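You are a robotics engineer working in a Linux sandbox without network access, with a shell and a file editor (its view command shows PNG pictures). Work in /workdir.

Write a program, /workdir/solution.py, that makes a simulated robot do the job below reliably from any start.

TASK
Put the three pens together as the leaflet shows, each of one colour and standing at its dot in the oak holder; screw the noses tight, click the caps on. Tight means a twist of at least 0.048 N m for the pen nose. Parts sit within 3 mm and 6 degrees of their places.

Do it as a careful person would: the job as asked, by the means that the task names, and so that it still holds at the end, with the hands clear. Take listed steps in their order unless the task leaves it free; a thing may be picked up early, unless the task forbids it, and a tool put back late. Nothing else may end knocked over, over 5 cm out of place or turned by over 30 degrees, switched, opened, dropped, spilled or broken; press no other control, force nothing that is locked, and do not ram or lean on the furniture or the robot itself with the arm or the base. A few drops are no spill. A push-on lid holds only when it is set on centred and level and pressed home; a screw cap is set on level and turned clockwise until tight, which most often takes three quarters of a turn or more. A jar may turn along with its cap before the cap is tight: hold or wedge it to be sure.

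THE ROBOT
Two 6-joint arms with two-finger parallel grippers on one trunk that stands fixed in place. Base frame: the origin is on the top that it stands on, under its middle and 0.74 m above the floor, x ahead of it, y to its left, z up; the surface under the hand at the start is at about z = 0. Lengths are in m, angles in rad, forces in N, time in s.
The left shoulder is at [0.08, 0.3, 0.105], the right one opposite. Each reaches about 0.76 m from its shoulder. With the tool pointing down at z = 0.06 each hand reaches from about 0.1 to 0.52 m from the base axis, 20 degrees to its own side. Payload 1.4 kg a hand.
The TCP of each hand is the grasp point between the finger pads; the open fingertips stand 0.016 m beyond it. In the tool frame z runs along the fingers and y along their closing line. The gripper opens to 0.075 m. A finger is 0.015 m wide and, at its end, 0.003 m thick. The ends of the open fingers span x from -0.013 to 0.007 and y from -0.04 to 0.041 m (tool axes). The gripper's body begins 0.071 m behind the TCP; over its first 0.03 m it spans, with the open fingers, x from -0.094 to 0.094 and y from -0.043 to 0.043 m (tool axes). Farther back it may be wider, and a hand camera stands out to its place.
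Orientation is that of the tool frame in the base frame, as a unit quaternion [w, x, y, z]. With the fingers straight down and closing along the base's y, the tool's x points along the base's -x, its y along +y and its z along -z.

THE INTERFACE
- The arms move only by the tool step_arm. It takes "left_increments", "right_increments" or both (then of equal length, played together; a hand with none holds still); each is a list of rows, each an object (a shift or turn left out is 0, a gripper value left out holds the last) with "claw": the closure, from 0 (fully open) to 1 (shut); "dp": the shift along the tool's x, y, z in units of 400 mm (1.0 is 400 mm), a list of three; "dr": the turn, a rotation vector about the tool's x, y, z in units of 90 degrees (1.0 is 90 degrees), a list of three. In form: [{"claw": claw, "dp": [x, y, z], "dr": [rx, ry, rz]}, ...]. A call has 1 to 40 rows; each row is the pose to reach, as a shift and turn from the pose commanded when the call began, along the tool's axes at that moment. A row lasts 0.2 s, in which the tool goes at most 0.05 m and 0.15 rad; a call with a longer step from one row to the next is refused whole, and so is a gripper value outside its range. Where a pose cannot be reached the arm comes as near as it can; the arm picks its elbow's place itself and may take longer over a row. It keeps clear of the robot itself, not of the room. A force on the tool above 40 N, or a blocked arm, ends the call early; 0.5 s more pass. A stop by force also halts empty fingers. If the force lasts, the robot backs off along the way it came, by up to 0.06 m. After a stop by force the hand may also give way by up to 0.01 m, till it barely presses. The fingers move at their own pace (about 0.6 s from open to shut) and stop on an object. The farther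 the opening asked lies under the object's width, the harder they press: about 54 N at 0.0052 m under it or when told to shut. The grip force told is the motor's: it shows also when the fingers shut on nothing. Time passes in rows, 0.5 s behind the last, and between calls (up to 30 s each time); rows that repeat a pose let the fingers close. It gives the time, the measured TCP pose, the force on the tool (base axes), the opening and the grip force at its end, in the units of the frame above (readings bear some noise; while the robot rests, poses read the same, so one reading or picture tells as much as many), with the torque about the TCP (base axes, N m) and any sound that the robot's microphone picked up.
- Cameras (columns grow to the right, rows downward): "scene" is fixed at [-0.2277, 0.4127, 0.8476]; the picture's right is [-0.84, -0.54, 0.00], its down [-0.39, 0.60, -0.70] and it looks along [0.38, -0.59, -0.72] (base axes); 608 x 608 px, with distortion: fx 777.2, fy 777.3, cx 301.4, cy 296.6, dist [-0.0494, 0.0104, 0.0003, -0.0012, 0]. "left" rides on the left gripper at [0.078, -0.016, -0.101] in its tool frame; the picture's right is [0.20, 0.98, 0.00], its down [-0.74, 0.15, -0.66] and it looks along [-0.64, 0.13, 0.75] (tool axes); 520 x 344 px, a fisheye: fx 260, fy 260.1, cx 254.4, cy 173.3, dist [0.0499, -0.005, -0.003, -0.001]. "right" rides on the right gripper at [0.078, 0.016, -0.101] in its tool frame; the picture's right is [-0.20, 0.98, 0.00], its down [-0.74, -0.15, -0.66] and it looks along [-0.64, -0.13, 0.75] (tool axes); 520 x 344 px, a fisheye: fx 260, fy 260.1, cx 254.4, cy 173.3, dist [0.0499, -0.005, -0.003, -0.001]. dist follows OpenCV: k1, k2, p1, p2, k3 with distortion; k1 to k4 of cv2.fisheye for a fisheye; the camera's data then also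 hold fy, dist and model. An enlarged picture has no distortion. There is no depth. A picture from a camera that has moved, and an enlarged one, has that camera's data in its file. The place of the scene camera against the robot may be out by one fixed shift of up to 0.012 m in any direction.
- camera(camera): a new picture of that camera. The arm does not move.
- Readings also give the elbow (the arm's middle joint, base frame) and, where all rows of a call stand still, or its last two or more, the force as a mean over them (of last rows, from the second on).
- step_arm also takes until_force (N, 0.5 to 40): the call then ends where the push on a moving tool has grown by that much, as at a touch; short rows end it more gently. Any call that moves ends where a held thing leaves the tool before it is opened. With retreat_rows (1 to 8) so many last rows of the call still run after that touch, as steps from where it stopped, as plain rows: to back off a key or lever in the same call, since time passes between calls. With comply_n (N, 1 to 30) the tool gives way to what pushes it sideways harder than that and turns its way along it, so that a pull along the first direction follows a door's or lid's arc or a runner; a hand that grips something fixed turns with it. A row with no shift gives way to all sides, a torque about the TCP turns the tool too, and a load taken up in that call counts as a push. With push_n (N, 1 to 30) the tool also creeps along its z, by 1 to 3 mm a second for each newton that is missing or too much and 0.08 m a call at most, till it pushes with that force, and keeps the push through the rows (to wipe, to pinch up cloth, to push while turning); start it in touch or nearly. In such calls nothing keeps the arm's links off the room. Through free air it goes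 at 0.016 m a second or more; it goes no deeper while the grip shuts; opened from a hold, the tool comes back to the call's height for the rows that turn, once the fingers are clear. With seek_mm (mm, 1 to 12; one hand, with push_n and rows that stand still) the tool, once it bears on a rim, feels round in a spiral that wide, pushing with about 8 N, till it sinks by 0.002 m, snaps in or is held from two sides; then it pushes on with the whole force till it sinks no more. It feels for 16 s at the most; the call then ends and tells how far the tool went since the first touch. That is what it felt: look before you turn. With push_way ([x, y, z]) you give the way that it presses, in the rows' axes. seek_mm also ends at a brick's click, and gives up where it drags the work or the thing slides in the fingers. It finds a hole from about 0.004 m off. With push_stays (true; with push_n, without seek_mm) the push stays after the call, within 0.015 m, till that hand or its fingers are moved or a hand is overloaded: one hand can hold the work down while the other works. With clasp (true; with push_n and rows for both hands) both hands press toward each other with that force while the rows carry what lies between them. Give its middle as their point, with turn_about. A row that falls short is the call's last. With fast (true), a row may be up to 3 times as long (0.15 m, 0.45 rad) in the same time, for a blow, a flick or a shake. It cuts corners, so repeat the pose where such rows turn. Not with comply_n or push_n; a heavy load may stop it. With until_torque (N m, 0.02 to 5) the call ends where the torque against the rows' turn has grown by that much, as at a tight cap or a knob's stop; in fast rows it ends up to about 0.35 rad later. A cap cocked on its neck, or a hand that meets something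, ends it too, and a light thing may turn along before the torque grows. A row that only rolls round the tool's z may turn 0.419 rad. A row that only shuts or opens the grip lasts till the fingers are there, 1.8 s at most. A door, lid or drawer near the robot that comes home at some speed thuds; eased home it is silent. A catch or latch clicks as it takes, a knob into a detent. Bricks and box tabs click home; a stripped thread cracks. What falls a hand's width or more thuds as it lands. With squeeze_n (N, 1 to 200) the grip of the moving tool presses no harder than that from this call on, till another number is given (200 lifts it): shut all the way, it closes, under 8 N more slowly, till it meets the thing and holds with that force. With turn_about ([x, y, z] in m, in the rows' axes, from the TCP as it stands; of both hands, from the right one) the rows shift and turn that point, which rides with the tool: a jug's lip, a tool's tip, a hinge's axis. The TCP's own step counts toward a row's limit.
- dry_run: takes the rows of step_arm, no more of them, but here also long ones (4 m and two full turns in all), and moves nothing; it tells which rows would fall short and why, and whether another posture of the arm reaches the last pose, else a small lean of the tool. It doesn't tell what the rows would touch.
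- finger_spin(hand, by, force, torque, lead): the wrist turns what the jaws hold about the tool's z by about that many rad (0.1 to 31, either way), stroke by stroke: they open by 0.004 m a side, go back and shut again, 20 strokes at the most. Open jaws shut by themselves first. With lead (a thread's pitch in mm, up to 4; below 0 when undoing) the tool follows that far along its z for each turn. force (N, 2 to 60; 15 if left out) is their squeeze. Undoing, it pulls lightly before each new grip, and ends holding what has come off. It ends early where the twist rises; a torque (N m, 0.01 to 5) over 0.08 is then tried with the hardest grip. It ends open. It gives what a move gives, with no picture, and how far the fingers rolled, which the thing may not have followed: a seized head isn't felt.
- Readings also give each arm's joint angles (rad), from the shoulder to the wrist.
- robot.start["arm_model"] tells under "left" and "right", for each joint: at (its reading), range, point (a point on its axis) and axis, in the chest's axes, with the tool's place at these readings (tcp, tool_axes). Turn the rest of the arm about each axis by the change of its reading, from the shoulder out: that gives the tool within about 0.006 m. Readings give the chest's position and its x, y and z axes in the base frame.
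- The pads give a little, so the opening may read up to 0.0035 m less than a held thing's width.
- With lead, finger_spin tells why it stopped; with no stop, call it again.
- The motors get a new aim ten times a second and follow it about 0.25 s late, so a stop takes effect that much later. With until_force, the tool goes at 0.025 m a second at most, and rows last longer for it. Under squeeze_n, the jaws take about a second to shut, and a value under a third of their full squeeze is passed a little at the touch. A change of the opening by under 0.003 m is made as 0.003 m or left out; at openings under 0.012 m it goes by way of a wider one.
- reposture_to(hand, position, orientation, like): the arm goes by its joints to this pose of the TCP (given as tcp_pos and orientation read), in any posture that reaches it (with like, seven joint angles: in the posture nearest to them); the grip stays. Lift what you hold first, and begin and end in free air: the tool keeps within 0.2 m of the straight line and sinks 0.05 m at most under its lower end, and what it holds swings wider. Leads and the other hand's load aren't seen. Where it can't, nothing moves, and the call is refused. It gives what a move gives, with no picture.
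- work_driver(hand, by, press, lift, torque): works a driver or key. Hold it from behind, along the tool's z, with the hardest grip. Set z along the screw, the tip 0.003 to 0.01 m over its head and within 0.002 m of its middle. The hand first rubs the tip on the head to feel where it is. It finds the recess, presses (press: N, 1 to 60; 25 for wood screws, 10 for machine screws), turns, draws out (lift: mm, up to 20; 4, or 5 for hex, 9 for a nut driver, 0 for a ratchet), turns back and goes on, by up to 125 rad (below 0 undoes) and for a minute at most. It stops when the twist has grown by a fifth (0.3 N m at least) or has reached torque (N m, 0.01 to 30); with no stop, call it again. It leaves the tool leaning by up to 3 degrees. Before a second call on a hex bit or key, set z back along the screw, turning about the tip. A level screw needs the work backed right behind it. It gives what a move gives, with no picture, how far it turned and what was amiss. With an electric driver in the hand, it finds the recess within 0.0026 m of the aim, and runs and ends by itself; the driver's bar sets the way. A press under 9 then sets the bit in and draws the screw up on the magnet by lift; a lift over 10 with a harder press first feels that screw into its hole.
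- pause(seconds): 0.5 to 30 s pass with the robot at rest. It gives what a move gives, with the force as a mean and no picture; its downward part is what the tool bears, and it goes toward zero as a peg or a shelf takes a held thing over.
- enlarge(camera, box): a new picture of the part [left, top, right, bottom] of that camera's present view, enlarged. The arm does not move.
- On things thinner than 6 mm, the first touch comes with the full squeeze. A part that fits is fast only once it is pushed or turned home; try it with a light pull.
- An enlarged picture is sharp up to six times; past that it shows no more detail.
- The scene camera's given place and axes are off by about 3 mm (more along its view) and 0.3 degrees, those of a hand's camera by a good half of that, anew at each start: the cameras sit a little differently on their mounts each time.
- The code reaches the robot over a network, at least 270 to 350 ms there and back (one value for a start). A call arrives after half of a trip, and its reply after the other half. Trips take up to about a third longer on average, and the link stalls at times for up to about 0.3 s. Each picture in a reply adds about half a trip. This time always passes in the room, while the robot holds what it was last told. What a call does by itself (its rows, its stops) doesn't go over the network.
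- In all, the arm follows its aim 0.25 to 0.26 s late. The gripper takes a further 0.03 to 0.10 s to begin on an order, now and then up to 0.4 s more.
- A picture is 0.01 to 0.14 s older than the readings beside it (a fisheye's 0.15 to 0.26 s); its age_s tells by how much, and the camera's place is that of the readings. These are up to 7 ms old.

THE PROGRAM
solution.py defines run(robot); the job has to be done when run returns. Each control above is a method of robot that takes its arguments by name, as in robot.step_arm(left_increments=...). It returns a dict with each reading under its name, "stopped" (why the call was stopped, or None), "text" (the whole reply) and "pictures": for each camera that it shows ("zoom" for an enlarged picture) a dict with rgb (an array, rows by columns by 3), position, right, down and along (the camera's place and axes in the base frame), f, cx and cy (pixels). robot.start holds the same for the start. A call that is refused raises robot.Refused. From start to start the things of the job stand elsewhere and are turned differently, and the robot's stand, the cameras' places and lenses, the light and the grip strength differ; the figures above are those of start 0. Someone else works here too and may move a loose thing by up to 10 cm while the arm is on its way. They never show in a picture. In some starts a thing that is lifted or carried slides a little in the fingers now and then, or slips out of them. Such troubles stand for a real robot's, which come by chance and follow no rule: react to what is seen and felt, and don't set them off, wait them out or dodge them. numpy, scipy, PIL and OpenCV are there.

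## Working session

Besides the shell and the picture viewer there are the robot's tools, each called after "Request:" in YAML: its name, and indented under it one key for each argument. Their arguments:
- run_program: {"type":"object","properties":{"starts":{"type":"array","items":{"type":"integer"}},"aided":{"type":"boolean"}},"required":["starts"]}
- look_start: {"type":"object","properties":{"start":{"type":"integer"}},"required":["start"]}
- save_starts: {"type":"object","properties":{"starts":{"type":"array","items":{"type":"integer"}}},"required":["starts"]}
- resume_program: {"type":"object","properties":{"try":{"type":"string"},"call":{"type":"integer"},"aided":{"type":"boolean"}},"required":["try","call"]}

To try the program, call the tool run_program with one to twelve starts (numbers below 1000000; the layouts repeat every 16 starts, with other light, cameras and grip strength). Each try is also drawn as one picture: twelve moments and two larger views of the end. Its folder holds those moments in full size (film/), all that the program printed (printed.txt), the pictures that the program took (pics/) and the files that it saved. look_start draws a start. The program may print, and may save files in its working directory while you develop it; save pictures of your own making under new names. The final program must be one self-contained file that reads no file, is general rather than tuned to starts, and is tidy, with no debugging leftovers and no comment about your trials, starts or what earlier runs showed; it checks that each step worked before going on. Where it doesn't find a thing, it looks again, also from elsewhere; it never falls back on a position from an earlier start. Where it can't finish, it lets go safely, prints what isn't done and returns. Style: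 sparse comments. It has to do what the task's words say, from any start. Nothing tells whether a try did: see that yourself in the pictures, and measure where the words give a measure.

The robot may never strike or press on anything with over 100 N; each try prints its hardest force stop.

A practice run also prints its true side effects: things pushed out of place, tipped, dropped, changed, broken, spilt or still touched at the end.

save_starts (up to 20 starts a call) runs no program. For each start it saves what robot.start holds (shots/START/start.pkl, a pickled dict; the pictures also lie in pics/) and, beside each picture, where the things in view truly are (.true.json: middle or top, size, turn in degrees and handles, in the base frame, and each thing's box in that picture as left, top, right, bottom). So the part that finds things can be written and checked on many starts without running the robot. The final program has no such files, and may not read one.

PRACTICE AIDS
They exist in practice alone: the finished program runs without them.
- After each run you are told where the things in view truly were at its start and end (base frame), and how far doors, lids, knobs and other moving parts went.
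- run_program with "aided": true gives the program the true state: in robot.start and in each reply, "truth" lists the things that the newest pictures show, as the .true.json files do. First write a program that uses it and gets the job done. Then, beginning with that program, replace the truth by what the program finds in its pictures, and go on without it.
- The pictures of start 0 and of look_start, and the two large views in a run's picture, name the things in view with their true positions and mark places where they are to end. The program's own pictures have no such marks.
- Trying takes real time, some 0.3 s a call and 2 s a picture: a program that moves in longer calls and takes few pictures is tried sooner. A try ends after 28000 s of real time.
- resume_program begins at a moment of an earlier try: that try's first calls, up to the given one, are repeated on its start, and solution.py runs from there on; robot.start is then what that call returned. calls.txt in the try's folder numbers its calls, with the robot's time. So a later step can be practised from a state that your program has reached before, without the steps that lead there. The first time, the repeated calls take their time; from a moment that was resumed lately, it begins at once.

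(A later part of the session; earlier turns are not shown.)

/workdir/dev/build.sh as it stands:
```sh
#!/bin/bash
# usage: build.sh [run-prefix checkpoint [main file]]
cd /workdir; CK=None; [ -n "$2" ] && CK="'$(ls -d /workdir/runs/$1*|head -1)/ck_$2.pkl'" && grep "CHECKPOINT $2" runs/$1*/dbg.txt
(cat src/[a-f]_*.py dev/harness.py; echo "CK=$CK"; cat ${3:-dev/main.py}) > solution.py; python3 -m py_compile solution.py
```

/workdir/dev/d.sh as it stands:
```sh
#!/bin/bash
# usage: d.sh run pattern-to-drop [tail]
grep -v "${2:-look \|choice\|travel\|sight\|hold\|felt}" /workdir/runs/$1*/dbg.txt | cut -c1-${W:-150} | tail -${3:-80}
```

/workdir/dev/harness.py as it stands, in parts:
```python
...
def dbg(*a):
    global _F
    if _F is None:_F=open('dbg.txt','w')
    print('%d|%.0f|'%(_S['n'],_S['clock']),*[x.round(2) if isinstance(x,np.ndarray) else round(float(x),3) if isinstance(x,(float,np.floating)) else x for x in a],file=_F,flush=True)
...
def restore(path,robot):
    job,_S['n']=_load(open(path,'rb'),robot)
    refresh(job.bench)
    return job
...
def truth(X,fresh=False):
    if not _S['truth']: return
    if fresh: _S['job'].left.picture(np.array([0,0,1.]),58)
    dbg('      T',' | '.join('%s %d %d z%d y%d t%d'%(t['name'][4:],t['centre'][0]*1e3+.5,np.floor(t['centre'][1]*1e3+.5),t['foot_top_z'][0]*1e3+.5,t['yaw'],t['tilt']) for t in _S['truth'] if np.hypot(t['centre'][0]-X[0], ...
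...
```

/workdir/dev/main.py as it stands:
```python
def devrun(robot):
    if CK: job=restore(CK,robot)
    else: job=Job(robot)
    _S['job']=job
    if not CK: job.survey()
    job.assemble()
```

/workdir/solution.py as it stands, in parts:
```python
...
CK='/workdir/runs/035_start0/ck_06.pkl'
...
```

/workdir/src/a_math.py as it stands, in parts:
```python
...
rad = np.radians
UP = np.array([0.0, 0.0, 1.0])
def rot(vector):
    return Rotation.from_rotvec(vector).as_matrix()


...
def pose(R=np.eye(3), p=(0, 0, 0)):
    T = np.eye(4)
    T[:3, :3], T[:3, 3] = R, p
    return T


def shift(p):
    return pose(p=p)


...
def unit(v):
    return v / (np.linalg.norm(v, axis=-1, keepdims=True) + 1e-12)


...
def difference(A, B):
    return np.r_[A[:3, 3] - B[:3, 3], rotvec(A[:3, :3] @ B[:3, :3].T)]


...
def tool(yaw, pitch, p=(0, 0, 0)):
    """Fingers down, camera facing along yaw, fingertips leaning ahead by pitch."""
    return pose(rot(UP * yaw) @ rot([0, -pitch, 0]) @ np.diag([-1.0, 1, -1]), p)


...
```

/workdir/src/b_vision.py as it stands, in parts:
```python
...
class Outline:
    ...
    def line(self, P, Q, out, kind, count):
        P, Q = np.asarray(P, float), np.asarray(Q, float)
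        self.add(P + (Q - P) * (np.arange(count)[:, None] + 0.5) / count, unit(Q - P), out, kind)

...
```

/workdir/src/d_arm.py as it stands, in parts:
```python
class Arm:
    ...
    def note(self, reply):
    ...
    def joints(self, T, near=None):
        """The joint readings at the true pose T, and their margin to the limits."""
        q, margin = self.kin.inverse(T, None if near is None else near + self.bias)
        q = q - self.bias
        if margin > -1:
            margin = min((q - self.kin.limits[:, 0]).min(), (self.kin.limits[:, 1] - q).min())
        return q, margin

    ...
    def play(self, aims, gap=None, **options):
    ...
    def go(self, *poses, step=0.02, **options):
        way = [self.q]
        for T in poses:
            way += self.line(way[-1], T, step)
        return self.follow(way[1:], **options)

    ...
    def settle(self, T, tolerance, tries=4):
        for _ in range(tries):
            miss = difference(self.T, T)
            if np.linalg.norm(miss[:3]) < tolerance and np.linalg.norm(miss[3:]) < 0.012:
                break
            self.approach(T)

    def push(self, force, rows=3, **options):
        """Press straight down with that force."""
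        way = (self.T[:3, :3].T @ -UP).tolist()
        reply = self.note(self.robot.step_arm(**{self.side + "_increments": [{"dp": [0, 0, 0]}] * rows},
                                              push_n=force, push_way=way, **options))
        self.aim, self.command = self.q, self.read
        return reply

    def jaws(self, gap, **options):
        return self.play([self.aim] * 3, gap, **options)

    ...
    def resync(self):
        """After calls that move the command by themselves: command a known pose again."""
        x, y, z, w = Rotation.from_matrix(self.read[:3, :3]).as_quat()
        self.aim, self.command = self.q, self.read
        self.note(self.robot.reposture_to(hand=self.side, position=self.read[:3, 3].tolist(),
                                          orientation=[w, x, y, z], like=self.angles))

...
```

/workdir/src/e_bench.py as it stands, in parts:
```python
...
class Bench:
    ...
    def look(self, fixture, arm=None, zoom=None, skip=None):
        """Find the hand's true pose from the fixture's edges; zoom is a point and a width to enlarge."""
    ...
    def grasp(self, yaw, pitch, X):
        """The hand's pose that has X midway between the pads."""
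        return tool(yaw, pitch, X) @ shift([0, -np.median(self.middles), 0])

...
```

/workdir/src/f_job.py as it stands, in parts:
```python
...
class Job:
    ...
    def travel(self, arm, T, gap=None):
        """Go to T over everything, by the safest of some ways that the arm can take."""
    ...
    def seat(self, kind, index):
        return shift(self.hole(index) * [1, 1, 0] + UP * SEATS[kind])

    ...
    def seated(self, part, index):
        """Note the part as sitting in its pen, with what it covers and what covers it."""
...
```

```bash
cd /workdir && python3 - <<'E'
import pickle,glob,numpy as np
for d in sorted(glob.glob('runs/0[123]*')):
    try:L=pickle.load(open(d+'/log.pkl','rb'))
    except Exception as e: continue
    out=[]
    for e in L:
        try:
            n,name,k,r=e
        except: break
        if k.get('seek_mm'): out.append((n,'z%.0f'%(r['right_tcp_pos'][2]*1e3),'gap%.1f'%(r['right_finger_gap']*1e3),[l[:150] for l in r['text'].split('\n') if 'seek' in l or 'felt' in l or 'sank' in l]))
    tw=[r['right_ft_torque'][2] for n,name,k,r in L if 'right_ft_torque' in r and name=='step_arm'] if L and len(L[0])==4 else [0]
    print(d,len(L),'maxtwist',np.sort(tw)[-4:] if len(tw) else '',out)
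E
for r in 026 027 028 029; do echo == $r; tail -12 runs/$r*/dbg.txt | cut -c1-200; done
```

```text
runs/010_start9 2 maxtwist [0] []
runs/011_start9 2 maxtwist [0] []
runs/012_start9 2 maxtwist [0] []
runs/013_start9 2 maxtwist [0] []
runs/014_start9 2 maxtwist [0] []
runs/015_start9 2 maxtwist [0] []
runs/016_start9 2 maxtwist [0] []
runs/017_start9 2 maxtwist [0] []
runs/018_start9 2 maxtwist [0] []
runs/019_start9 2 maxtwist [0] []
runs/020_start9 2 maxtwist [0] []
runs/021_start9 2 maxtwist [0] []
runs/022_start9 2 maxtwist [0] []
runs/023_start9 2 maxtwist [0] []
runs/024_start9 2 maxtwist [0] []
runs/025_start9 2 maxtwist [0] []
runs/026_start9 2 maxtwist [0] []
runs/027_start9 2 maxtwist [0] []
runs/028_start9 2 maxtwist [0] []
runs/029_start9 2 maxtwist [0] []
runs/030_start9 2 maxtwist [0] []
runs/031_start0 2 maxtwist [0] []
runs/031_start14 2 maxtwist [0] []
runs/031_start9 2 maxtwist [0] []
runs/032_start0 2 maxtwist [0] []
runs/032_start14 2 maxtwist [0] []
runs/032_start9 2 maxtwist [0] []
runs/033_start0 42 maxtwist [0.08 0.08 0.09 0.09] []
runs/034_start0 184 maxtwist [0.09 0.09 0.1  0.1 ] []
runs/035_start0 462 maxtwist [0.11 0.11 0.11 0.13] []
runs/036_start0 472 maxtwist [0.18 0.19 0.19 0.23] []
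== 026
 [   1.2    -3.6    24.5  -150.   -130.     50.     26.46]] 
mean [  1.    -1.03  27.05 -21.67 -75.    56.67  23.87] barrel -97.0 t3 z0.005 nose 7.0 t3 z0.073
250|668| look holder 0.704 133 [ 0.19  0.37 -0.34  0.02 -0.03  0.13]
251|670| settle 1 [ 0.91  0.2  -0.61  0.18  0.05 -0.21] [ 0.91  0.2  -0.61]
260|687| 
 [[  -1.      0.9    26.9    50.     90.    100.     16.61]
 [   0.1     0.3    27.1    80.    -60.    110.     18.14]
 [   1.2    -0.2    27.5   -40.    -60.     40.     21.02]
 [   1.2    -0.2    27.3  -110.   -110.     50.     25.39]
 [   2.1    -1.9    27.4  -160.   -150.     30.     26.56]
 [   1.6    -2.2    27.5  -280.   -220.     80.     33.77]] 
mean [  0.87  -0.55  27.28 -76.67 -85.    68.33  23.58] barrel -100.0 t2 z0.006 nose -82.0 t3 z0.073
== 027
 [   2.9    -1.9    27.3  -310.    -90.    150.     43.86]] 
mean [  1.37  -0.98  27.9  -55.   -40.   143.33  34.02] barrel 89.0 t2 z0.006 nose -167.0 t3 z0.072
392|959| look holder 0.714 137 [-0.06  0.06 -0.12 -0.04  0.    0.08]
392|959| settle 0 [-0.5   0.42 -0.05  0.18 -0.15  0.12] [-0.5   0.42 -0.05]
401|976| 
 [[  -1.6     0.8    26.6    50.     50.    100.     22.96]
 [   0.5     0.     27.7    20.    -80.    210.     33.74]
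 [   1.1     0.9    24.4   -20.    -60.    150.     37.52]
 [   1.3    -1.1    27.6   -50.   -100.    120.     38.9 ]
 [   2.3    -2.1    26.6  -150.   -160.    100.     32.33]
 [   1.9    -3.     27.4  -180.   -160.     90.     38.74]] 
mean [  0.92  -0.75  26.72 -55.   -85.   128.33  34.03] barrel 0.0 t2 z0.005 nose 105.0 t3 z0.071
== 028
459|943| look cap rack 0.74 362 [-4.67 -4.19  0.58 -0.44 -0.56  0.19]
461|946| look cap rack 0.741 372 [-0.37 -0.1   0.37 -0.06 -0.03  0.04]
462|948| settle 1 [ 0.23 -0.76 -0.02  0.    0.03  0.  ] [ 0.23 -0.76 -0.02]
464|950| look cap rack 0.737 378 [-0.11  0.22 -0.01  0.02 -0.11 -0.  ]
466|953| look cap rack 0.71 367 [ 0.57  0.75 -0.14  0.2  -0.11  0.15]
468|957| settle 2 [-0.03 -0.17 -0.07 -0.02 -0.    0.21] [-0.03 -0.17 -0.07]
468|957| pre tcp [ 216.97 -395.17   51.93] cmd-read [-6.18 -0.82 -4.23] F [2.4 0.7 1.9] gap 33.0
469|958| shut tcp [ 216.86 -395.48   51.83] cmd-read [-6.08 -0.52 -4.13] F [ 2.4 -0.2  3.9] gap 14.4
471|958| look cap rack 0.679 303 [ 0.13  0.16 -0.05  0.04 -0.07  0.05]
471|958| hold [ 6.95  0.21 39.31] [-0.17 -0.   -0.98] axis at tcp [-0.04  0.19 -0.07]
472|962| lift tcp [ 217.06 -394.29   80.28] cmd-read [ 2.22 -2.01  7.52] F [ 0.3  0.8 -3.6] gap 14.4
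472|962| CHECKPOINT k call 472
== 029
500|1008|     pen cap [0.202, -0.085, 0.138] -91.0 5 [0.107, 0.168]
501|1011| push 20 tcp [201.58 -89.23 147.37] cmd-read [0. 0. 0.] F [ 1.3 -2.7 22.3] gap 14.4
502|1011|     pen barrel [0.195, -0.093, 0.044] -111.0 6 [0.005, 0.082]
502|1011|     pen nose [0.198, -0.089, 0.09] 2.0 6 [0.071, 0.109]
502|1011|     pen cap [0.202, -0.084, 0.138] -91.0 5 [0.107, 0.168]
503|1014| push 28 tcp [200.67 -89.82 143.94] cmd-read [0. 0. 0.] F [ 0.9 -2.7 28.9] gap 14.4
504|1014|     pen barrel [0.195, -0.093, 0.044] -111.0 6 [0.005, 0.082]
504|1014|     pen nose [0.198, -0.089, 0.09] 2.0 7 [0.07, 0.109]
504|1014|     pen cap [0.202, -0.084, 0.138] -91.0 7 [0.107, 0.168]
508|1020|     pen barrel [0.193, -0.095, 0.044] -112.0 0 [0.006, 0.082]
508|1020|     pen refill [0.193, -0.095, 0.062] -103.0 0 [0.01, 0.114]
508|1020|     pen nose [0.193, -0.095, 0.09] 1.0 0 [0.072, 0.108]
```

```bash
cd /workdir && for r in 022 023 024 025; do echo == $r; grep -v "look\|settle\|sight\|hold\|creep" runs/$r*/dbg.txt | tail -22 | cut -c1-190; done; grep -h "seek" runs/0[12]*/dbg.txt | cut -c1-260 | head -12; grep mean runs/027*/dbg.txt
```

```text
== 022
283|736| barrel -100.0 t2 z0.006 nose 6.0 t3 z0.073 [-0.15, -0.12, 0.06] 25.7 lag6 [  4.12  25.96  50.65 -56.97  -0.62  31.3 ]
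284|738| CHECKPOINT i5 call 284
290|752| wedge tcp [192.88 -96.73  92.83] cmd-read [ -1.89   0.18 -27.07] F [ 1.1  2.5 20.7] gap 10.9
291|752| barrel -101.0 t2 z0.005 nose 4.0 t2 z0.072
292|757| turned tcp [191.42 -94.99  92.99] cmd-read [ -0.     0.68 -18.54] F [ 1.6 -0.1 14.2] gap 10.9
293|757| barrel -104.0 t3 z0.006 nose -85.0 t3 z0.072 [-0.12, -0.08, 0.05] 24.6 lag6 [ -1.4   30.11  47.89 -56.83  -2.02  21.77]
294|759| CHECKPOINT i6 call 294
299|771| wedge tcp [192.43 -95.79  93.33] cmd-read [ -1.95  -0.1  -27.49] F [ 2.3  2.9 22.1] gap 10.9
300|771| barrel -104.0 t2 z0.005 nose -86.0 t2 z0.072
301|776| turned tcp [191.65 -94.41  93.43] cmd-read [ -0.17   0.17 -18.96] F [ 0.2 -1.  14.7] gap 10.9
302|776| barrel -107.0 t3 z0.006 nose -175.0 t3 z0.072 [-0.13, -0.09, 0.07] 26.5 lag6 [ -2.01  28.81  50.76 -57.75  -1.45  22.62]
303|778| CHECKPOINT i7 call 303
308|790| wedge tcp [193.06 -95.62  93.49] cmd-read [ -1.87  -0.22 -27.24] F [ 1.2  2.5 20.6] gap 10.9
309|790| barrel -107.0 t2 z0.005 nose -175.0 t2 z0.072
310|795| turned tcp [192.55 -94.77  94.02] cmd-read [ -0.76   0.87 -19.99] F [ 0.5 -0.8 14.5] gap 10.9
311|795| barrel -110.0 t2 z0.006 nose 96.0 t3 z0.072 [-0.15, -0.13, 0.06] 25.2 lag6 [ -1.57  30.64  53.84 -61.6   -5.95  25.26]
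312|797| CHECKPOINT i8 call 312
320|814| wedge tcp [193.3  -95.34  92.57] cmd-read [ -2.78  -2.04 -26.74] F [ 3.   2.9 20.4] gap 10.9
321|814| barrel -110.0 t2 z0.005 nose 96.0 t2 z0.072
322|818| turned tcp [192.47 -95.23  92.81] cmd-read [ -1.88   0.18 -18.93] F [ 2.9 -0.5 14.8] gap 10.9
323|818| barrel -113.0 t3 z0.006 nose 7.0 t4 z0.072 [-0.14, -0.08, 0.1] 26.2 lag6 [ -0.39  30.14  50.65 -51.88  -5.55  32.26]
324|820| CHECKPOINT i9 call 324
== 023
329|833| wedge tcp [192.46 -96.05  92.76] cmd-read [ -2.17  -0.99 -26.76] F [ 1.1  3.9 20.3] gap 10.9
330|833| barrel -112.0 t2 z0.005 nose 7.0 t2 z0.071
331|838| turned tcp [192.17 -94.2   92.94] cmd-read [ -1.39  -0.63 -19.  ] F [ 1.3  0.1 15.9] gap 10.9
332|838| barrel 164.0 t3 z0.005 nose -82.0 t3 z0.071 [-0.12, -0.14, 0.06] 25.2 lag6 [ -1.53  28.47  51.91 -53.04  -2.66  24.75]
333|840| CHECKPOINT j0 call 333
339|854| wedge tcp [191.99 -96.6   93.09] cmd-read [ -2.27   0.19 -27.07] F [ 1.5  2.9 19.4] gap 10.9
340|854| barrel 164.0 t2 z0.005 nose -82.0 t2 z0.071
341|859| turned tcp [191.28 -94.84  93.57] cmd-read [ -0.47   0.03 -19.54] F [ 1.7 -1.4 14.6] gap 10.9
342|859| barrel 76.0 t3 z0.006 nose -171.0 t3 z0.072 [-0.15, -0.1, 0.09] 26.9 lag6 [ -0.89  30.98  51.16 -55.97   0.48  31.02]
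343|861| CHECKPOINT j1 call 343
348|873| wedge tcp [192.84 -95.35  94.02] cmd-read [ -2.45  -1.23 -27.67] F [ 1.4  2.  20.9] gap 10.9
349|873| barrel 74.0 t2 z0.006 nose -172.0 t2 z0.072
350|878| turned tcp [192.59 -94.12  93.67] cmd-read [ -1.55  -0.44 -19.71] F [ 1.8 -0.1 15.9] gap 10.9
351|878| barrel -14.0 t3 z0.005 nose 99.0 t3 z0.071 [-0.12, -0.13, 0.07] 26.1 lag6 [ -0.59  28.52  54.65 -56.08  -2.41  27.99]
352|880| CHECKPOINT j2 call 352
358|893| wedge tcp [192.94 -94.75  93.31] cmd-read [ -0.48  -1.12 -25.58] F [ 2.2  2.  20.7] gap 10.9
359|893| barrel -15.0 t2 z0.005 nose 98.0 t2 z0.071
360|898| turned tcp [193.76 -94.79  94.  ] cmd-read [ -1.85   1.21 -19.63] F [ 0.9 -0.6 15.3] gap 10.9
361|898| barrel -103.0 t3 z0.006 nose 10.0 t3 z0.072 [-0.15, -0.11, 0.12] 26.5 lag6 [ -1.59  25.95  57.42 -62.68 -11.56  30.07]
362|900| CHECKPOINT j3 call 362
== 024
407|968| barrel -166.0 t3 z0.005 nose -61.0 t3 z0.071
408|971|   <step_arm> stopped in row 4 (right hand): the torque grew by the amount asked; the commanded pose is now the measured one ['stopped in row 4 (right hand): the torque grew by the a
408|971| turned tcp [192.56 -94.94  92.96] cmd-read [0. 0. 0.] F [1.3 0.3 4.1] gap 10.9
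409|971| barrel -174.0 t3 z0.006 nose -69.0 t4 z0.071 [0.09, 0.09, -0.05] 56.5 lag6 [0. 0. 0. 0. 0. 0.] yaw 67.183
410|972| TEST 0.035 0.035
416|983| wedge tcp [191.37 -97.35  90.24] cmd-read [ -1.74   1.87 -38.2 ] F [ 0.9  2.5 29. ] gap 10.9
417|983| barrel -172.0 t3 z0.005 nose -67.0 t3 z0.071
418|985|   <step_arm> stopped in row 3 (right hand): the torque grew by the amount asked; the commanded pose is now the measured one ['stopped in row 3 (right hand): the torque grew by the a
418|985| turned tcp [192.43 -96.77  93.08] cmd-read [0. 0. 0.] F [0.8 0.1 4.5] gap 10.9
419|985| barrel -174.0 t3 z0.006 nose -69.0 t3 z0.071 [0.09, 0.08, -0.09] 57.6 lag6 [0. 0. 0. 0. 0. 0.] yaw 72.168
420|986| TEST 0.035 0.05
425|996| wedge tcp [191.93 -97.9   89.86] cmd-read [ -2.11   1.88 -38.26] F [ 0.5  1.9 28.4] gap 10.9
426|996| barrel -172.0 t3 z0.005 nose -67.0 t3 z0.071
427|998|   <step_arm> stopped in row 3 (right hand): the torque grew by the amount asked; the commanded pose is now the measured one ['stopped in row 3 (right hand): the torque grew by the a
427|998| turned tcp [192.19 -96.91  92.6 ] cmd-read [0. 0. 0.] F [0.4 0.7 5.1] gap 10.9
428|998| barrel -177.0 t3 z0.006 nose -72.0 t4 z0.071 [0.06, 0.07, -0.09] 56.4 lag6 [0. 0. 0. 0. 0. 0.] yaw 69.872
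429|999| TEST 0.035 0.08
435|1010| wedge tcp [191.49 -97.71  90.28] cmd-read [ -2.06   2.75 -38.06] F [ 1.6  1.6 28.3] gap 10.9
436|1010| barrel -176.0 t3 z0.005 nose -71.0 t3 z0.071
437|1012|   <step_arm> stopped in row 3 (right hand): the torque grew by the amount asked; the commanded pose is now the measured one ['stopped in row 3 (right hand): the torque grew by the 
437|1012| turned tcp [191.96 -96.91  92.44] cmd-read [0. 0. 0.] F [-0.1  0.2  4.7] gap 10.9
438|1012| barrel 179.0 t4 z0.006 nose -76.0 t4 z0.071 [0.07, 0.15, -0.09] 57.0 lag6 [0. 0. 0. 0. 0. 0.] yaw 69.516
== 025
390|951| wedge tcp [191.65 -96.93  90.6 ] cmd-read [ -0.09   0.33 -32.58] F [ 0.3  2.5 23.9] gap 10.9
391|951| barrel 145.0 t3 z0.005 nose -110.0 t3 z0.071
392|955| turned tcp [192.19 -95.65  91.9 ] cmd-read [ -0.67   1.07 -27.24] F [ 1.5 -0.3 21.5] gap 10.9
393|955| barrel 86.0 t3 z0.005 nose -169.0 t3 z0.071 [-0.1, -0.04, 0.07] 57.4 lag6 [  0.29  44.12  68.64 -84.56   0.68  34.16]
395|957| END barrel 85.0 t2 z0.006 nose -170.0 t2 z0.072
395|957| TEST 0.038
401|971| wedge tcp [191.6  -97.62  89.24] cmd-read [  1.84  -0.02 -39.05] F [ 0.4  2.9 28.6] gap 10.9
402|971| barrel 85.0 t3 z0.005 nose -170.0 t3 z0.071
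403|975| turned tcp [191.07 -97.73  91.29] cmd-read [  0.56   3.15 -34.7 ] F [ 1.7 -1.7 26.3] gap 10.9
404|975| barrel 26.0 t3 z0.005 nose 131.0 t4 z0.071 [-0.05, -0.14, 0.08] 57.2 lag6 [   4.72   68.55   75.16 -107.51    4.78   33.87]
406|977| END barrel 25.0 t2 z0.006 nose 130.0 t2 z0.072
406|977| TEST 0.038
411|989| wedge tcp [191.59 -97.93  89.23] cmd-read [ -0.24   0.9  -39.42] F [-0.1  2.2 29.1] gap 10.9
412|989| barrel 25.0 t3 z0.005 nose 130.0 t3 z0.071
413|993| turned tcp [190.91 -97.05  90.48] cmd-read [  0.51   2.26 -33.69] F [ 1.8 -1.1 25.6] gap 10.9
414|993| barrel -32.0 t3 z0.005 nose 72.0 t4 z0.071 [-0.14, -0.07, 0.11] 56.8 lag6 [  -2.46   63.35   76.77 -105.45   -2.11   34.49]
416|995| END barrel -34.0 t2 z0.006 nose 71.0 t2 z0.072
416|995| TEST 0.046
421|1008| wedge tcp [191.83 -97.58  88.59] cmd-read [ -1.24   0.08 -47.06] F [ 0.7  3.4 35. ] gap 10.9
422|1008| barrel -33.0 t3 z0.005 nose 72.0 t4 z0.071
423|1012| turned tcp [192.68 -96.47  89.1 ] cmd-read [ -2.55  -0.04 -47.36] F [ 2.3 -1.3 38. ] gap 10.9
424|1012| barrel -88.0 t2 z0.006 nose 16.0 t3 z0.072 [-0.13, -0.15, 0.19] 56.7 lag6 [   1.77   86.34  111.68 -141.38    1.06   47.15]
25|53| seek tcp [194.84 -96.1   61.45] cmd-read [0. 0. 0.] F [ 0.1 -1.8  4.3] gap 11.8
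56|110| seek tcp [184.26 -97.55 103.7 ] cmd-read [0. 0. 0.] F [-0.7 -0.4  2. ] gap 4.2
57|116| seek tcp [190.96 -97.85  96.42] cmd-read [0. 0. 0.] F [-0.6  0.4  3.3] gap 4.2
93|186| seek tcp [191.45 -94.89 102.54] cmd-read [0. 0. 0.] F [1.8 0.7 7.5] gap 10.9
95|189| seek tcp [196.92 -93.68 102.5 ] cmd-read [0. 0. 0.] F [-3.2 -0.3 10.5] gap 10.9
mean [  1.02  -1.1   27.23 -23.33 -75.   133.33  36.17] barrel 176.0 t2 z0.006 nose -79.0 t3 z0.072
mean [  1.37  -0.98  27.9  -55.   -40.   143.33  34.02] barrel 89.0 t2 z0.006 nose -167.0 t3 z0.072
mean [  0.92  -0.75  26.72 -55.   -85.   128.33  34.03] barrel 0.0 t2 z0.005 nose 105.0 t3 z0.071
```

```bash
cd /workdir && cat > dev/x5.py <<'E'
KEEP=OVERLAYS=False
def devrun(robot):
    job=restore(CK,robot);_S['job']=job;arm,bench=job.right,job.bench
    arm.note(robot.start);arm.resync()
    nose=bench.held;bench.held=None;job.seated(nose,0)
    X=job.seat("nose",0)[:3,3]+UP*0.023
    low,high=rad(-28),rad(92)
    out=unit((X-arm.kin.base)*[1,1,0]);side=np.cross(UP,out)
    for name,off,depth in (('none',0*out,0.022),('in6',-0.006*out,0.022),('out6',0.006*out,0.022),('side6',0.006*side,0.022),('side-6',-0.006*side,0.022),('in12',-0.012*out,0.022),('side12',0.012*side,0.022),('side-12',-0.012*side,0.022),('in12 light',-0.012*out,0.012),('side12 light',0.012*side,0.012)):
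        arm.jaws(0.024);G=bench.grasp(high,0,X);arm.go(G);bench.look(bench.holder);arm.settle(G,0.0012)
        truth(X,True)
        arm.jaws(0,squeeze_n=54)
        felt=[]
        for yaw in np.linspace(high,low,8):
            way=arm.line(arm.aim,bench.grasp(yaw,0,X+off-UP*depth),0.002)
            r=arm.play([*way,way[-1],way[-1]])
            if r['stopped']:break
            felt.append((*arm.force,arm.twist*1e3,(arm.aim-arm.q)[5]*1e3))
        truth(X,True)
        dbg(name,np.mean(felt[1:],0),np.array(felt)[:,3],np.array(felt)[:,4].round(0))
        arm.resync()
E
dev/build.sh 036 on_green dev/x5.py; grep felt runs/036*/dbg.txt | cut -c1-150 | awk '{print $NF}' | tr '\n' ' '
```

```text
504|684| CHECKPOINT on_green call 504
24.337 27.767 35.785 34.424 52.993 29.295 32.512 36.551 31.614 35.71 46.824 42.779 37.371 39.233 36.078 39.19 40.076 45.505 41.027 43.994 
```

Request:
resume_program:
  try: "036_start0"
  call: 714
  aided: true

```text
start 0: the program ran to its end; ended at 1372 s after 158 calls; force stops 2, the hardest at 40 N; side effects: pn nose green is still touched; picture: runs/037_start0/film.png
truly, at the start (base frame, m): pen barrel middle [0.217, 0.075, 0.043], turned -90.0 degrees; pen refill middle [0.153, 0.025, 0.057], turned -90.0 degrees; pen barrel middle [0.217, 0.025, 0.043], turned -90.0 degrees; pen refill middle [0.153, 0.075, 0.057], turned -90.0 degrees; pen barrel middle [0.217, 0.125, 0.043], turned -90.0 degrees; pen refill middle [0.153, 0.125, 0.057], turned -90.0 degrees; pen nose middle [0.153, -0.445, 0.03], turned -90.0 degrees; pen cap middle [0.218, -0.395, 0.042], turned -90.0 degrees; pen nose middle [0.153, -0.345, 0.03], turned -90.0 degrees; pen cap middle [0.218, -0.345, 0.042], turned -90.0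 degrees; pen nose middle [0.153, -0.395, 0.03], turned -90.0 degrees; pen cap middle [0.218, -0.445, 0.042], turned -90.0 degrees; leaflet middle [0.341, -0.048, 0.133], turned -89.0 degrees; magazine file middle [0.475, -0.68, 0.155], turned -92.0 degrees
truly, at the end (base frame, m): pen barrel middle [0.193, -0.095, 0.044], turned -90.0 degrees; pen refill middle [0.193, -0.096, 0.062], turned -121.0 degrees; pen barrel middle [0.193, -0.16, 0.044], turned -89.0 degrees; pen refill middle [0.193, -0.16, 0.062], turned -166.0 degrees; pen barrel middle [0.192, -0.224, 0.044], turned 34.0 degrees; pen refill middle [0.192, -0.222, 0.062], turned 70.0 degrees; pen nose middle [0.153, -0.445, 0.03], turned -90.0 degrees; pen cap middle [0.218, -0.395, 0.042], turned -90.0 degrees; pen nose middle [0.153, -0.345, 0.03], turned -90.0 degrees; pen cap middle [0.218, -0.345, 0.042], turned -90.0 degrees; pen nose middle [0.191, -0.221, 0.09], turned -89.0 degrees; pen cap middle [0.218, -0.445, 0.042], turned -90.0 degrees; leaflet middle [0.341, -0.048, 0.133], turned -89.0 degrees
```

```bash
cd /workdir && W=200 dev/d.sh 037 "" 130 | sed 's/| refill[^|]*//'
```

```text
510|1092|       T barrel 193 -225 z6 y127 t0 | nose 193 -225 z72 y4 t0
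520|1110|       T barrel 192 -224 z6 y13 t2 | nose 191 -223 z72 y-110 t2
520|1110| none [  0.19   0.41  23.5  142.86  28.84] [100. 140. 120. 100. 200. 100. 180. 160.] [-2. 15. 21. 24. 36. 33. 38. 35.]
526|1122|       T barrel 193 -225 z6 y13 t0 | nose 193 -225 z72 y-110 t0
536|1140|       T barrel 192 -224 z5 y-105 t2 | nose 190 -224 z71 y132 t2
536|1140| in6 [-0.51 -0.1  20.1  98.57 27.05] [ 60. 140.  60. 100.  90. 120. 110.  70.] [ 4. 27. 23. 25. 26. 24. 29. 34.]
542|1151|       T barrel 193 -224 z6 y-105 t0 | nose 193 -224 z72 y132 t0
552|1169|       T barrel 193 -224 z6 y137 t1 | nose 192 -223 z72 y14 t1
552|1169| out6 [ -1.31  -0.47  19.49 102.86  26.2 ] [ 20.  70. 100.  90.  80. 110. 150. 120.] [-2. 11. 22. 17. 24. 31. 43. 35.]
558|1181|       T barrel 193 -225 z6 y137 t0 | nose 193 -225 z72 y14 t0
568|1199|       T barrel 192 -224 z5 y20 t3 | nose 191 -222 z71 y-104 t2
568|1199| side6 [ -0.6   -1.37  20.36 111.43  34.46] [ 80. 100. 120. 130. 100. 140.  80. 110.] [ 5. 21. 27. 39. 34. 37. 41. 41.]
573|1208|       T barrel 193 -225 z6 y19 t0 | nose 193 -225 z72 y-104 t0
583|1226|       T barrel 193 -225 z6 y-98 t0 | nose 193 -225 z72 y139 t1
583|1226| side-6 [ -0.5    0.66  20.24 124.29  23.25] [-70. 170. 140. 100. 130. 110. 120. 100.] [-15.  15.  17.  24.  19.  27.  33.  27.]
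590|1240|       T barrel 193 -225 z6 y-98 t0 | nose 193 -225 z72 y139 t0
600|1258|       T barrel 192 -225 z5 y145 t2 | nose 190 -225 z71 y21 t3
600|1258| in12 [ -0.19  -0.11  20.84 105.71  29.39] [ 70. 120. 150.  90.  80. 100.  90. 110.] [13. 22. 31. 29. 28. 31. 28. 36.]
605|1267|       T barrel 193 -225 z6 y144 t0 | nose 193 -225 z72 y21 t0
615|1286|       T barrel 192 -224 z6 y28 t4 | nose 190 -221 z72 y-95 t3
615|1286| side12 [ -0.03  -1.64  21.66 122.86  38.17] [ 80. 140. 110. 120.  80. 140. 150. 120.] [13. 33. 31. 37. 36. 41. 43. 45.]
620|1295|       T barrel 193 -225 z6 y28 t0 | nose 193 -225 z72 y-96 t0
630|1314|       T barrel 194 -225 z5 y-90 t1 | nose 194 -226 z71 y147 t2
630|1314| side-12 [ -1.34   0.86  20.19 105.71  19.34] [-60. 140. 100.  90. 110. 110.  80. 110.] [-27.  15.  12.  16.  14.  21.  28.  29.]
636|1326|       T barrel 193 -225 z6 y-90 t0 | nose 193 -225 z72 y147 t0
646|1343|       T barrel 192 -225 z6 y152 t2 | nose 191 -225 z72 y29 t2
646|1343| in12 light [ -0.07   0.37  10.63 104.29  25.61] [110. 120.  90. 100. 120. 130. 100.  70.] [15. 27. 31. 26. 33. 26. 20. 17.]
651|1352|       T barrel 193 -225 z6 y152 t0 | nose 193 -225 z72 y29 t0
661|1370|       T barrel 192 -224 z5 y34 t4 | nose 191 -221 z71 y-89 t3
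661|1370| side12 light [  0.83  -1.5   12.4  102.86  33.88] [ 60.  70. 100. 110.  90. 110. 140. 100.] [12. 26. 29. 35. 39. 33. 38. 36.]
662|1372| real time 135.72 cpu 2.623
```

```bash
cd /workdir && cat > dev/x5.py <<'E'
KEEP=OVERLAYS=False
def devrun(robot):
    job=restore(CK,robot);_S['job']=job;arm,bench=job.right,job.bench
    arm.note(robot.start);arm.resync()
    nose=bench.held;bench.held=None;job.seated(nose,0)
    X=job.seat("nose",0)[:3,3]+UP*0.023
    low,high=rad(-28),rad(92)
    out=unit((X-arm.kin.base)*[1,1,0]);side=np.cross(UP,out)
    Z=np.zeros(3)
    for name,off,roll,depth in (('air',Z,0,0),('air',Z,0,0),('roll5',Z,5,0.018),('roll-5',Z,-5,0.018),('roll10',Z,10,0.018),('roll-10',Z,-10,0.018),('side25',0.025*side,0,0.018),('side-25',-0.025*side,0,0.018),('in25',-0.025*out,0,0.018),('push22',Z,0,22),('push28',Z,0,28)):
        arm.jaws(0.024);G=bench.grasp(high,0,X);arm.go(G);bench.look(bench.holder);arm.settle(G,0.0012)
        if name!='air': arm.jaws(0,squeeze_n=54)
        felt=[]
        if depth>1:
            r=arm.push(depth,rows=5);dbg('pushed',arm.force)
            for k in range(7):
                r=arm.note(robot.step_arm(right_increments=[{'dp':[0,0,0],'dr':[0,0,17/90*min(1,(i+1)/3)]} for i in range(5)],push_n=depth,push_stays=True))
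                felt.append((*arm.force,arm.twist*1e3,arm.q[5]))
                if r['stopped']:break
        else:
          for yaw in np.linspace(high,low,8):
            way=arm.line(arm.aim,bench.grasp(yaw,0,X+off-UP*depth)@pose(rot([rad(roll),0,0])),0.002)
            r=arm.play([*way,way[-1],way[-1]])
            if r['stopped']:break
            felt.append((*arm.force,arm.twist*1e3,(arm.aim-arm.q)[5]*1e3))
        truth(X,True)
        if len(felt)>1:dbg(name,np.mean(felt[1:],0),np.array(felt)[:,3],np.array(felt)[:,2].round(0))
        arm.resync()
E
dev/build.sh 036 on_green dev/x5.py
```

```text
504|684| CHECKPOINT on_green call 504
```

Request:
resume_program:
  try: "036_start0"
  call: 714
  aided: true

```text
start 0: the program ran to its end; ended at 1375 s after 161 calls; force stops 0; side effects: pn nose green is still touched; picture: runs/038_start0/film.png
truly, at the start (base frame, m): pen barrel middle [0.217, 0.075, 0.043], turned -90.0 degrees; pen refill middle [0.153, 0.025, 0.057], turned -90.0 degrees; pen barrel middle [0.217, 0.025, 0.043], turned -90.0 degrees; pen refill middle [0.153, 0.075, 0.057], turned -90.0 degrees; pen barrel middle [0.217, 0.125, 0.043], turned -90.0 degrees; pen refill middle [0.153, 0.125, 0.057], turned -90.0 degrees; pen nose middle [0.153, -0.445, 0.03], turned -90.0 degrees; pen cap middle [0.218, -0.395, 0.042], turned -90.0 degrees; pen nose middle [0.153, -0.345, 0.03], turned -90.0 degrees; pen cap middle [0.218, -0.345, 0.042], turned -90.0 degrees; pen nose middle [0.153, -0.395, 0.03], turned -90.0 degrees; pen cap middle [0.218, -0.445, 0.042], turned -90.0 degrees; leaflet middle [0.341, -0.048, 0.133], turned -89.0 degrees; magazine file middle [0.475, -0.68, 0.155], turned -92.0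 degrees
truly, at the end (base frame, m): pen barrel middle [0.193, -0.095, 0.044], turned -90.0 degrees; pen refill middle [0.193, -0.096, 0.062], turned -121.0 degrees; pen barrel middle [0.193, -0.16, 0.044], turned -89.0 degrees; pen refill middle [0.193, -0.16, 0.062], turned -166.0 degrees; pen barrel middle [0.192, -0.226, 0.044], turned -38.0 degrees; pen refill middle [0.19, -0.226, 0.062], turned -3.0 degrees; pen nose middle [0.153, -0.445, 0.03], turned -90.0 degrees; pen cap middle [0.218, -0.395, 0.042], turned -90.0 degrees; pen nose middle [0.153, -0.345, 0.03], turned -90.0 degrees; pen cap middle [0.218, -0.345, 0.042], turned -90.0 degrees; pen nose middle [0.189, -0.227, 0.09], turned -161.0 degrees; pen cap middle [0.218, -0.445, 0.042], turned -90.0 degrees; leaflet middle [0.341, -0.048, 0.133], turned -89.0 degrees
```

```bash
cd /workdir && W=200 dev/d.sh 038 "" 130 | sed 's/| refill[^|]*//'
```

```text
518|1106|       T barrel 193 -224 z6 y125 t2 | nose 194 -222 z72 y2 t3
518|1106| air [-1.46  0.63 -1.09 58.57 18.43] [10. 70. 70. 40. 70. 20. 80. 60.] [ 0. -3. -2. -2. -2. -0. -0.  2.]
532|1132|       T barrel 194 -224 z6 y116 t3 | nose 194 -222 z72 y-7 t3
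532|1132| air [-1.64 -0.07 -1.2  70.   16.69] [10. 70. 70. 80. 40. 70. 70. 90.] [ 1. -2. -2. -2. -2. -2.  0.  1.]
547|1160|       T barrel 193 -224 z5 y-2 t3 | nose 194 -221 z71 y-125 t4
547|1160| roll5 [ -1.01   0.21  17.16 138.57  29.88] [ 70. 180. 120. 120. 120. 170. 120. 140.] [21. 17. 18. 16. 16. 18. 16. 18.]
563|1191|       T barrel 192 -225 z5 y-120 t3 | nose 190 -227 z71 y117 t3
563|1191| roll-5 [ 0.66 -0.4  17.5  87.14 31.  ] [-90. 120.  70.  70.  80. 130.  80.  60.] [16. 16. 17. 16. 17. 19. 19. 19.]
577|1217|       T barrel 193 -223 z5 y131 t5 | nose 192 -219 z71 y7 t7
577|1217| roll10 [ -1.7    0.1   16.89 148.57  41.14] [130. 220. 130. 150. 130. 110. 200. 100.] [22. 19. 19. 18. 18. 16. 15. 14.]
593|1248|       T barrel 193 -227 z5 y21 t5 | nose 194 -231 z71 y-103 t7
593|1248| roll-10 [  1.41  -1.04  17.53 137.14  31.81] [-100.   70.  110.  150.  170.  150.  130.  180.] [14. 14. 17. 16. 18. 17. 20. 20.]
608|1278|       T barrel 192 -223 z5 y-96 t5 | nose 189 -220 z71 y141 t6
608|1278| side25 [  1.7   -3.67  17.6  150.    55.44] [120. 210. 100. 230. 160.  80. 160. 110.] [14. 15. 17. 18. 17. 18. 18. 21.]
622|1306|       T barrel 194 -226 z5 y142 t4 | nose 196 -229 z71 y19 t5
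622|1306| side-25 [ -1.79   3.71  15.64 132.86   9.83] [-100.  170.  130.  100.  140.  140.  110.  140.] [20. 18. 18. 16. 15. 14. 16. 14.]
631|1325|   <step_arm> ["right hand out of reach, approached as far as the arm can: row 3 (row 3: the arm would meet the robot's body; "]
632|1326|   <step_arm> ["right hand out of reach, approached as far as the arm can: row 2 (row 2: the arm would meet the robot's body; "]
633|1327|   <step_arm> ["right hand out of reach, approached as far as the arm can: row 1 (row 1: the arm would meet the robot's body; "]
634|1328|   <step_arm> ["right hand out of reach, approached as far as the arm can: row 1 (row 1: the arm would meet the robot's body; "]
635|1330|   <step_arm> ["right hand out of reach, approached as far as the arm can: row 1 (row 1: the arm would meet the robot's body; "]
636|1330|       T barrel 191 -226 z5 y103 t5 | nose 187 -229 z71 y-20 t6
636|1330| in25 [  0.13   1.43  17.57 152.86   9.74] [ 90. 160. 180. 170. 160. 130. 140. 130.] [18. 16. 18. 20. 17. 18. 17. 18.]
642|1339| pushed [ 0.8  0.9 23.4]
650|1352|       T barrel 192 -224 z5 y-9 t1 | nose 192 -223 z72 y-132 t1
650|1352| push22 [ -0.4   -0.53  23.95 108.33   0.15] [110. 110. 110.  90.  60. 140. 140.] [23. 24. 24. 25. 24. 25. 23.]
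656|1364| pushed [ 0.9  1.2 24.8]
659|1369|   <step_arm> ["right hand out of reach, approached as far as the arm can: row 3 (row 3: the arm would meet the robot's body; "]
660|1370|   <step_arm> ["right hand out of reach, approached as far as the arm can: row 1 (row 1: the arm would meet the robot's body; "]
661|1371|   <step_arm> ["right hand out of reach, approached as far as the arm can: row 1 (row 1: the arm would meet the robot's body; "]
662|1372|   <step_arm> ["right hand out of reach, approached as far as the arm can: row 1 (row 1: the arm would meet the robot's body; "]
663|1374|   <step_arm> ["right hand out of reach, approached as far as the arm can: row 1 (row 1: the arm would meet the robot's body; "]
664|1374|       T barrel 192 -226 z5 y-38 t3 | nose 189 -227 z71 y-161 t4
664|1374| push28 [ -1.37   0.83  28.8  135.    -0.27] [170. 180. 220. 130.  90. 130.  60.] [29. 28. 29. 30. 29. 28. 29.]
665|1375| real time 125.07 cpu 2.693
```

```bash
cd /workdir && sed -n 71,92p dev/xlib2.py; cat > dev/x6.py <<'E'
KEEP=OVERLAYS=False
def devrun(robot):
    job=restore(CK,robot);_S['job']=job;arm,bench=job.right,job.bench
    G=tool(rad(30),0,[0.193,-0.225,0.14])
    job.travel(arm,G);bench.look(bench.holder)
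    q=arm.joints(G,arm.q)[0]
    sg=np.sign(arm.joints(shift(UP*0.002)@G,q)[0]-q);dbg('back',sg,arm.lag*1e3)
    def rep(tag,aim):
        b=arm.bias;bench.look(bench.holder,None,(np.array([0.193,-0.225,0.034]),0.06))
        dbg(tag,'aim-q',(aim-arm.q)*1e3,'q',(arm.q-q)*1e3,'dbias',(arm.bias-b0)*1e3,'true',difference(arm.T,G)[:3]*1e3)
    b0=arm.bias
    for k in range(6):
        arm.play([q+sg*0.035]*3+[q]*3);rep('step',q)
    for k in range(4):
        arm.play([q+sg*0.035]*3+list(np.linspace(q+sg*0.01,q,4))+[q]);rep('ramp',q)
    for k in range(1,9):
        a=q-sg*0.001*k;arm.play([a]*2);rep('creep',a)
    for k in range(1,5):
        a=q-sg*(0.008+0.003*k);arm.play([a]*2);rep('creep3',a)
E
dev/build.sh 035 06 dev/x6.py
```

```text
def dip(job,dz):
    a=job.arm;T,axes,pts=a.kin.chain(a.q+a.bias)
    v=np.cross(axes[1],apply(T,job.hold[:3,3])-pts[1]);dq=dz/v[2]
    q=a.aim.copy();s=int(dq>0);q[1]=a.q[1]+a.lag[s,1]
    e=np.eye(6)[1]
    a.play([q+e*dq*t for t in (0,.25,.5,.75,1,1,1)])

def creep(job,want,tol=0.00015):
    a=job.arm;P=job.hold[:3,3]
    for i in range(3):
        T,axes,pts=a.kin.chain(a.q+a.bias);X=apply(T,P);miss=want-X
        if np.hypot(*miss[:2])<tol:break
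        half=np.diff(a.lag,axis=0)[0]/2*0.55
        J=np.cross(axes,X-pts).T*half
        miss[2]=np.clip(miss[2],-0.0003,0.0003)
        u=np.linalg.pinv(J)@miss
        t=float(np.clip(np.abs(u).max()*70,1,25))
        a.play([a.q+a.lag.mean(0)+half*np.clip(u*70/(t+1),-1,1)]);q0=a.q;e=a.aim-a.q
        a.note(a.robot.pause(seconds=t))
        dbg('creep',miss*1e3,t,'e',e*1e3,'dq',(a.q-q0)*1e3)
    a.play([a.q+a.lag.mean(0)])
    dbg('crept',(want-apply(a.T,P))*1e3)
357|525| CHECKPOINT 06 call 357
```

Request:
resume_program:
  try: "035_start0"
  call: 357

```text
start 0: the program ran to its end; ended at 590 s after 69 calls; force stops 0; side effects: none; picture: runs/039_start0/film.png
truly, at the start (base frame, m): pen barrel middle [0.217, 0.075, 0.043], turned -90.0 degrees; pen refill middle [0.153, 0.025, 0.057], turned -90.0 degrees; pen barrel middle [0.217, 0.025, 0.043], turned -90.0 degrees; pen refill middle [0.153, 0.075, 0.057], turned -90.0 degrees; pen barrel middle [0.217, 0.125, 0.043], turned -90.0 degrees; pen refill middle [0.153, 0.125, 0.057], turned -90.0 degrees; pen nose middle [0.153, -0.445, 0.03], turned -90.0 degrees; pen cap middle [0.218, -0.395, 0.042], turned -90.0 degrees; pen nose middle [0.153, -0.345, 0.03], turned -90.0 degrees; pen cap middle [0.218, -0.345, 0.042], turned -90.0 degrees; pen nose middle [0.153, -0.395, 0.03], turned -90.0 degrees; pen cap middle [0.218, -0.445, 0.042], turned -90.0 degrees; leaflet middle [0.341, -0.048, 0.133], turned -89.0 degrees; magazine file middle [0.475, -0.68, 0.155], turned -92.0 degrees
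truly, at the end (base frame, m): pen barrel middle [0.193, -0.095, 0.044], turned -90.0 degrees; pen refill middle [0.193, -0.096, 0.062], turned -121.0 degrees; pen barrel middle [0.193, -0.16, 0.044], turned -89.0 degrees; pen refill middle [0.193, -0.16, 0.062], turned -166.0 degrees; pen barrel middle [0.192, -0.225, 0.044], turned 162.0 degrees; pen refill middle [0.193, -0.226, 0.062], turned -165.0 degrees; pen nose middle [0.153, -0.445, 0.03], turned -90.0 degrees; pen cap middle [0.218, -0.395, 0.042], turned -90.0 degrees; pen nose middle [0.153, -0.345, 0.03], turned -90.0 degrees; pen cap middle [0.218, -0.345, 0.042], turned -90.0 degrees; pen nose middle [0.153, -0.395, 0.03], turned -90.0 degrees; pen cap middle [0.218, -0.445, 0.042], turned -90.0 degrees; leaflet middle [0.341, -0.048, 0.133], turned -89.0 degrees
```

```bash
cd /workdir && W=220 dev/d.sh 039 "" 130
```

```text
360|532| back [ 1.  1. -1.  1.  1.  1.] [[ -5.17 -15.83 -23.34 -13.81 -12.21 -12.28]
 [  6.87   7.72  14.84  12.59  13.6   12.04]]
363|534| step aim-q [ -5.12 -13.01   9.55 -13.37 -12.77 -12.64] q [ 5.12 13.01 -9.55 13.37 12.77 12.64] dbias [-0.34  0.59  0.61 -0.45  0.24  0.  ] true [-0.14 -1.09  0.64]
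366|537| step aim-q [ -5.06  -8.86  13.38 -12.48 -13.14 -12.87] q [  5.06   8.86 -13.38  12.48  13.14  12.87] dbias [-0.63  0.92  0.16 -0.79  0.33 -0.47] true [ 0.87 -0.67  1.96]
369|540| step aim-q [ -9.4  -12.39  13.09 -10.2  -12.18 -15.65] q [  9.4   12.39 -13.09  10.2   12.18  15.65] dbias [-0.64  1.2   0.06 -0.45  0.08 -0.46] true [0.87 0.47 1.32]
372|543| step aim-q [ -5.29 -10.61  14.61 -10.08 -10.56  -7.46] q [  5.29  10.61 -14.61  10.08  10.56   7.46] dbias [-0.66  1.51  0.72 -0.47 -0.48 -0.32] true [1.33 0.01 1.69]
375|546| step aim-q [ -6.2   -6.34  13.82 -13.33 -13.   -10.44] q [  6.2    6.34 -13.82  13.33  13.    10.44] dbias [-1.05  1.52  0.52 -0.6   0.67 -0.67] true [ 0.63 -0.86  2.29]
378|549| step aim-q [-12.02  -8.28  12.88 -12.76 -13.12 -15.32] q [ 12.02   8.28 -12.88  12.76  13.12  15.32] dbias [-1.    1.58  0.17 -0.21  0.17 -0.57] true [0.04 0.17 1.88]
381|553| ramp aim-q [ -6.47 -17.24  15.86 -14.23 -10.96 -11.15] q [  6.47  17.24 -15.86  14.23  10.96  11.15] dbias [-1.16  2.11  0.75 -0.76 -0.17 -0.35] true [ 0.91 -0.06  1.15]
384|556| ramp aim-q [ -8.17 -13.24  13.68  -9.9  -11.63 -12.37] q [  8.17  13.24 -13.68   9.9   11.63  12.37] dbias [-1.21  2.03  0.47 -0.97 -0.18 -0.61] true [1.28 0.36 1.1 ]
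387|559| ramp aim-q [ -9.26 -16.52  15.05 -11.73 -13.18 -14.58] q [  9.26  16.52 -15.05  11.73  13.18  14.58] dbias [-1.79  2.33  0.27 -1.06 -0.27 -0.94] true [1.37 0.32 1.02]
390|563| ramp aim-q [ -4.1  -11.72  13.72  -7.44 -10.61  -9.88] q [  4.1   11.72 -13.72   7.44  10.61   9.88] dbias [-2.13  2.24  0.58 -0.57 -0.32 -1.12] true [ 2.   -0.04  1.16]
393|565| creep aim-q [ -4.74 -12.36  13.86  -8.36 -11.55 -10.75] q [  3.74  11.36 -12.86   7.36  10.55   9.75] dbias [-2.04  2.2   0.48 -0.72 -0.37 -1.37] true [ 1.91 -0.14  1.05]
396|567| creep aim-q [ -5.38 -12.98  14.    -9.27 -12.45 -11.6 ] q [  3.38  10.98 -12.     7.27  10.45   9.6 ] dbias [-2.08  2.3   0.09 -0.42 -0.33 -1.59] true [ 1.8  -0.28  1.  ]
399|569| creep aim-q [ -6.2  -14.12  14.51 -10.01 -13.32 -12.64] q [  3.2   11.12 -11.51   7.01  10.32   9.64] dbias [-2.14  2.36 -0.14  0.03 -0.3  -1.72] true [ 1.73 -0.35  0.93]
402|572| creep aim-q [ -6.85 -14.75  15.09 -11.28 -14.21 -13.48] q [  2.85  10.75 -11.09   7.28  10.21   9.48] dbias [-2.17  2.49 -0.05 -0.16 -0.34 -1.78] true [ 1.63 -0.46  0.86]
405|574| creep aim-q [ -7.52 -15.32  15.25 -12.15 -15.11 -14.31] q [  2.52  10.32 -10.25   7.15  10.11   9.31] dbias [-2.4   2.93 -0.18 -0.35 -0.55 -2.13] true [ 1.59 -0.54  0.7 ]
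408|576| creep aim-q [ -8.39 -16.43  15.77 -12.86 -15.98 -15.32] q [ 2.39 10.43 -9.77  6.86  9.98  9.32] dbias [-2.7   2.91 -0.02 -0.19 -0.64 -2.1 ] true [ 1.51 -0.62  0.55]
411|578| creep aim-q [ -7.18 -14.6   14.87 -12.54 -12.33  -9.85] q [ 0.18  7.6  -7.87  5.54  5.33  2.85] dbias [-2.47  2.89 -0.6   0.13 -1.24 -2.23] true [ 1.24 -0.45  0.61]
414|580| creep aim-q [ -7.45 -15.48  15.69 -13.66 -13.2  -10.51] q [-0.55  7.48 -7.69  5.66  5.2   2.51] dbias [-2.64  3.14 -0.27 -0.07 -1.42 -2.18] true [ 1.21 -0.58  0.48]
417|582| creep3 aim-q [-10.95 -18.42  18.96 -13.89 -16.07 -14.1 ] q [-0.05  7.42 -7.96  2.89  5.07  3.1 ] dbias [-2.84  3.46 -0.42 -0.08 -0.94 -2.33] true [ 1.88 -0.2   0.41]
420|585| creep3 aim-q [-10.32 -14.18  17.21 -12.56 -14.61 -17.21] q [-3.68  0.18 -3.21 -1.44  0.61  3.21] dbias [-3.02  3.36 -0.41 -0.04 -1.32 -2.4 ] true [ 1.53 -0.14  0.21]
423|587| creep3 aim-q [-10.82  -9.31  11.13  -8.21 -12.08 -13.6 ] q [-6.18 -7.69  5.87 -8.79 -4.92 -3.4 ] dbias [-3.1   3.51 -0.14  0.03 -1.59 -2.42] true [ 0.91 -0.17 -1.01]
426|589| creep3 aim-q [-10.92 -10.61  12.9  -11.84 -14.86 -12.83] q [-9.08 -9.39  7.1  -8.16 -5.14 -7.17] dbias [-3.33  3.71 -0.14 -0.41 -1.45 -2.51] true [ 0.91 -0.9  -1.06]
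426|589| real time 36.712 cpu 3.078
```

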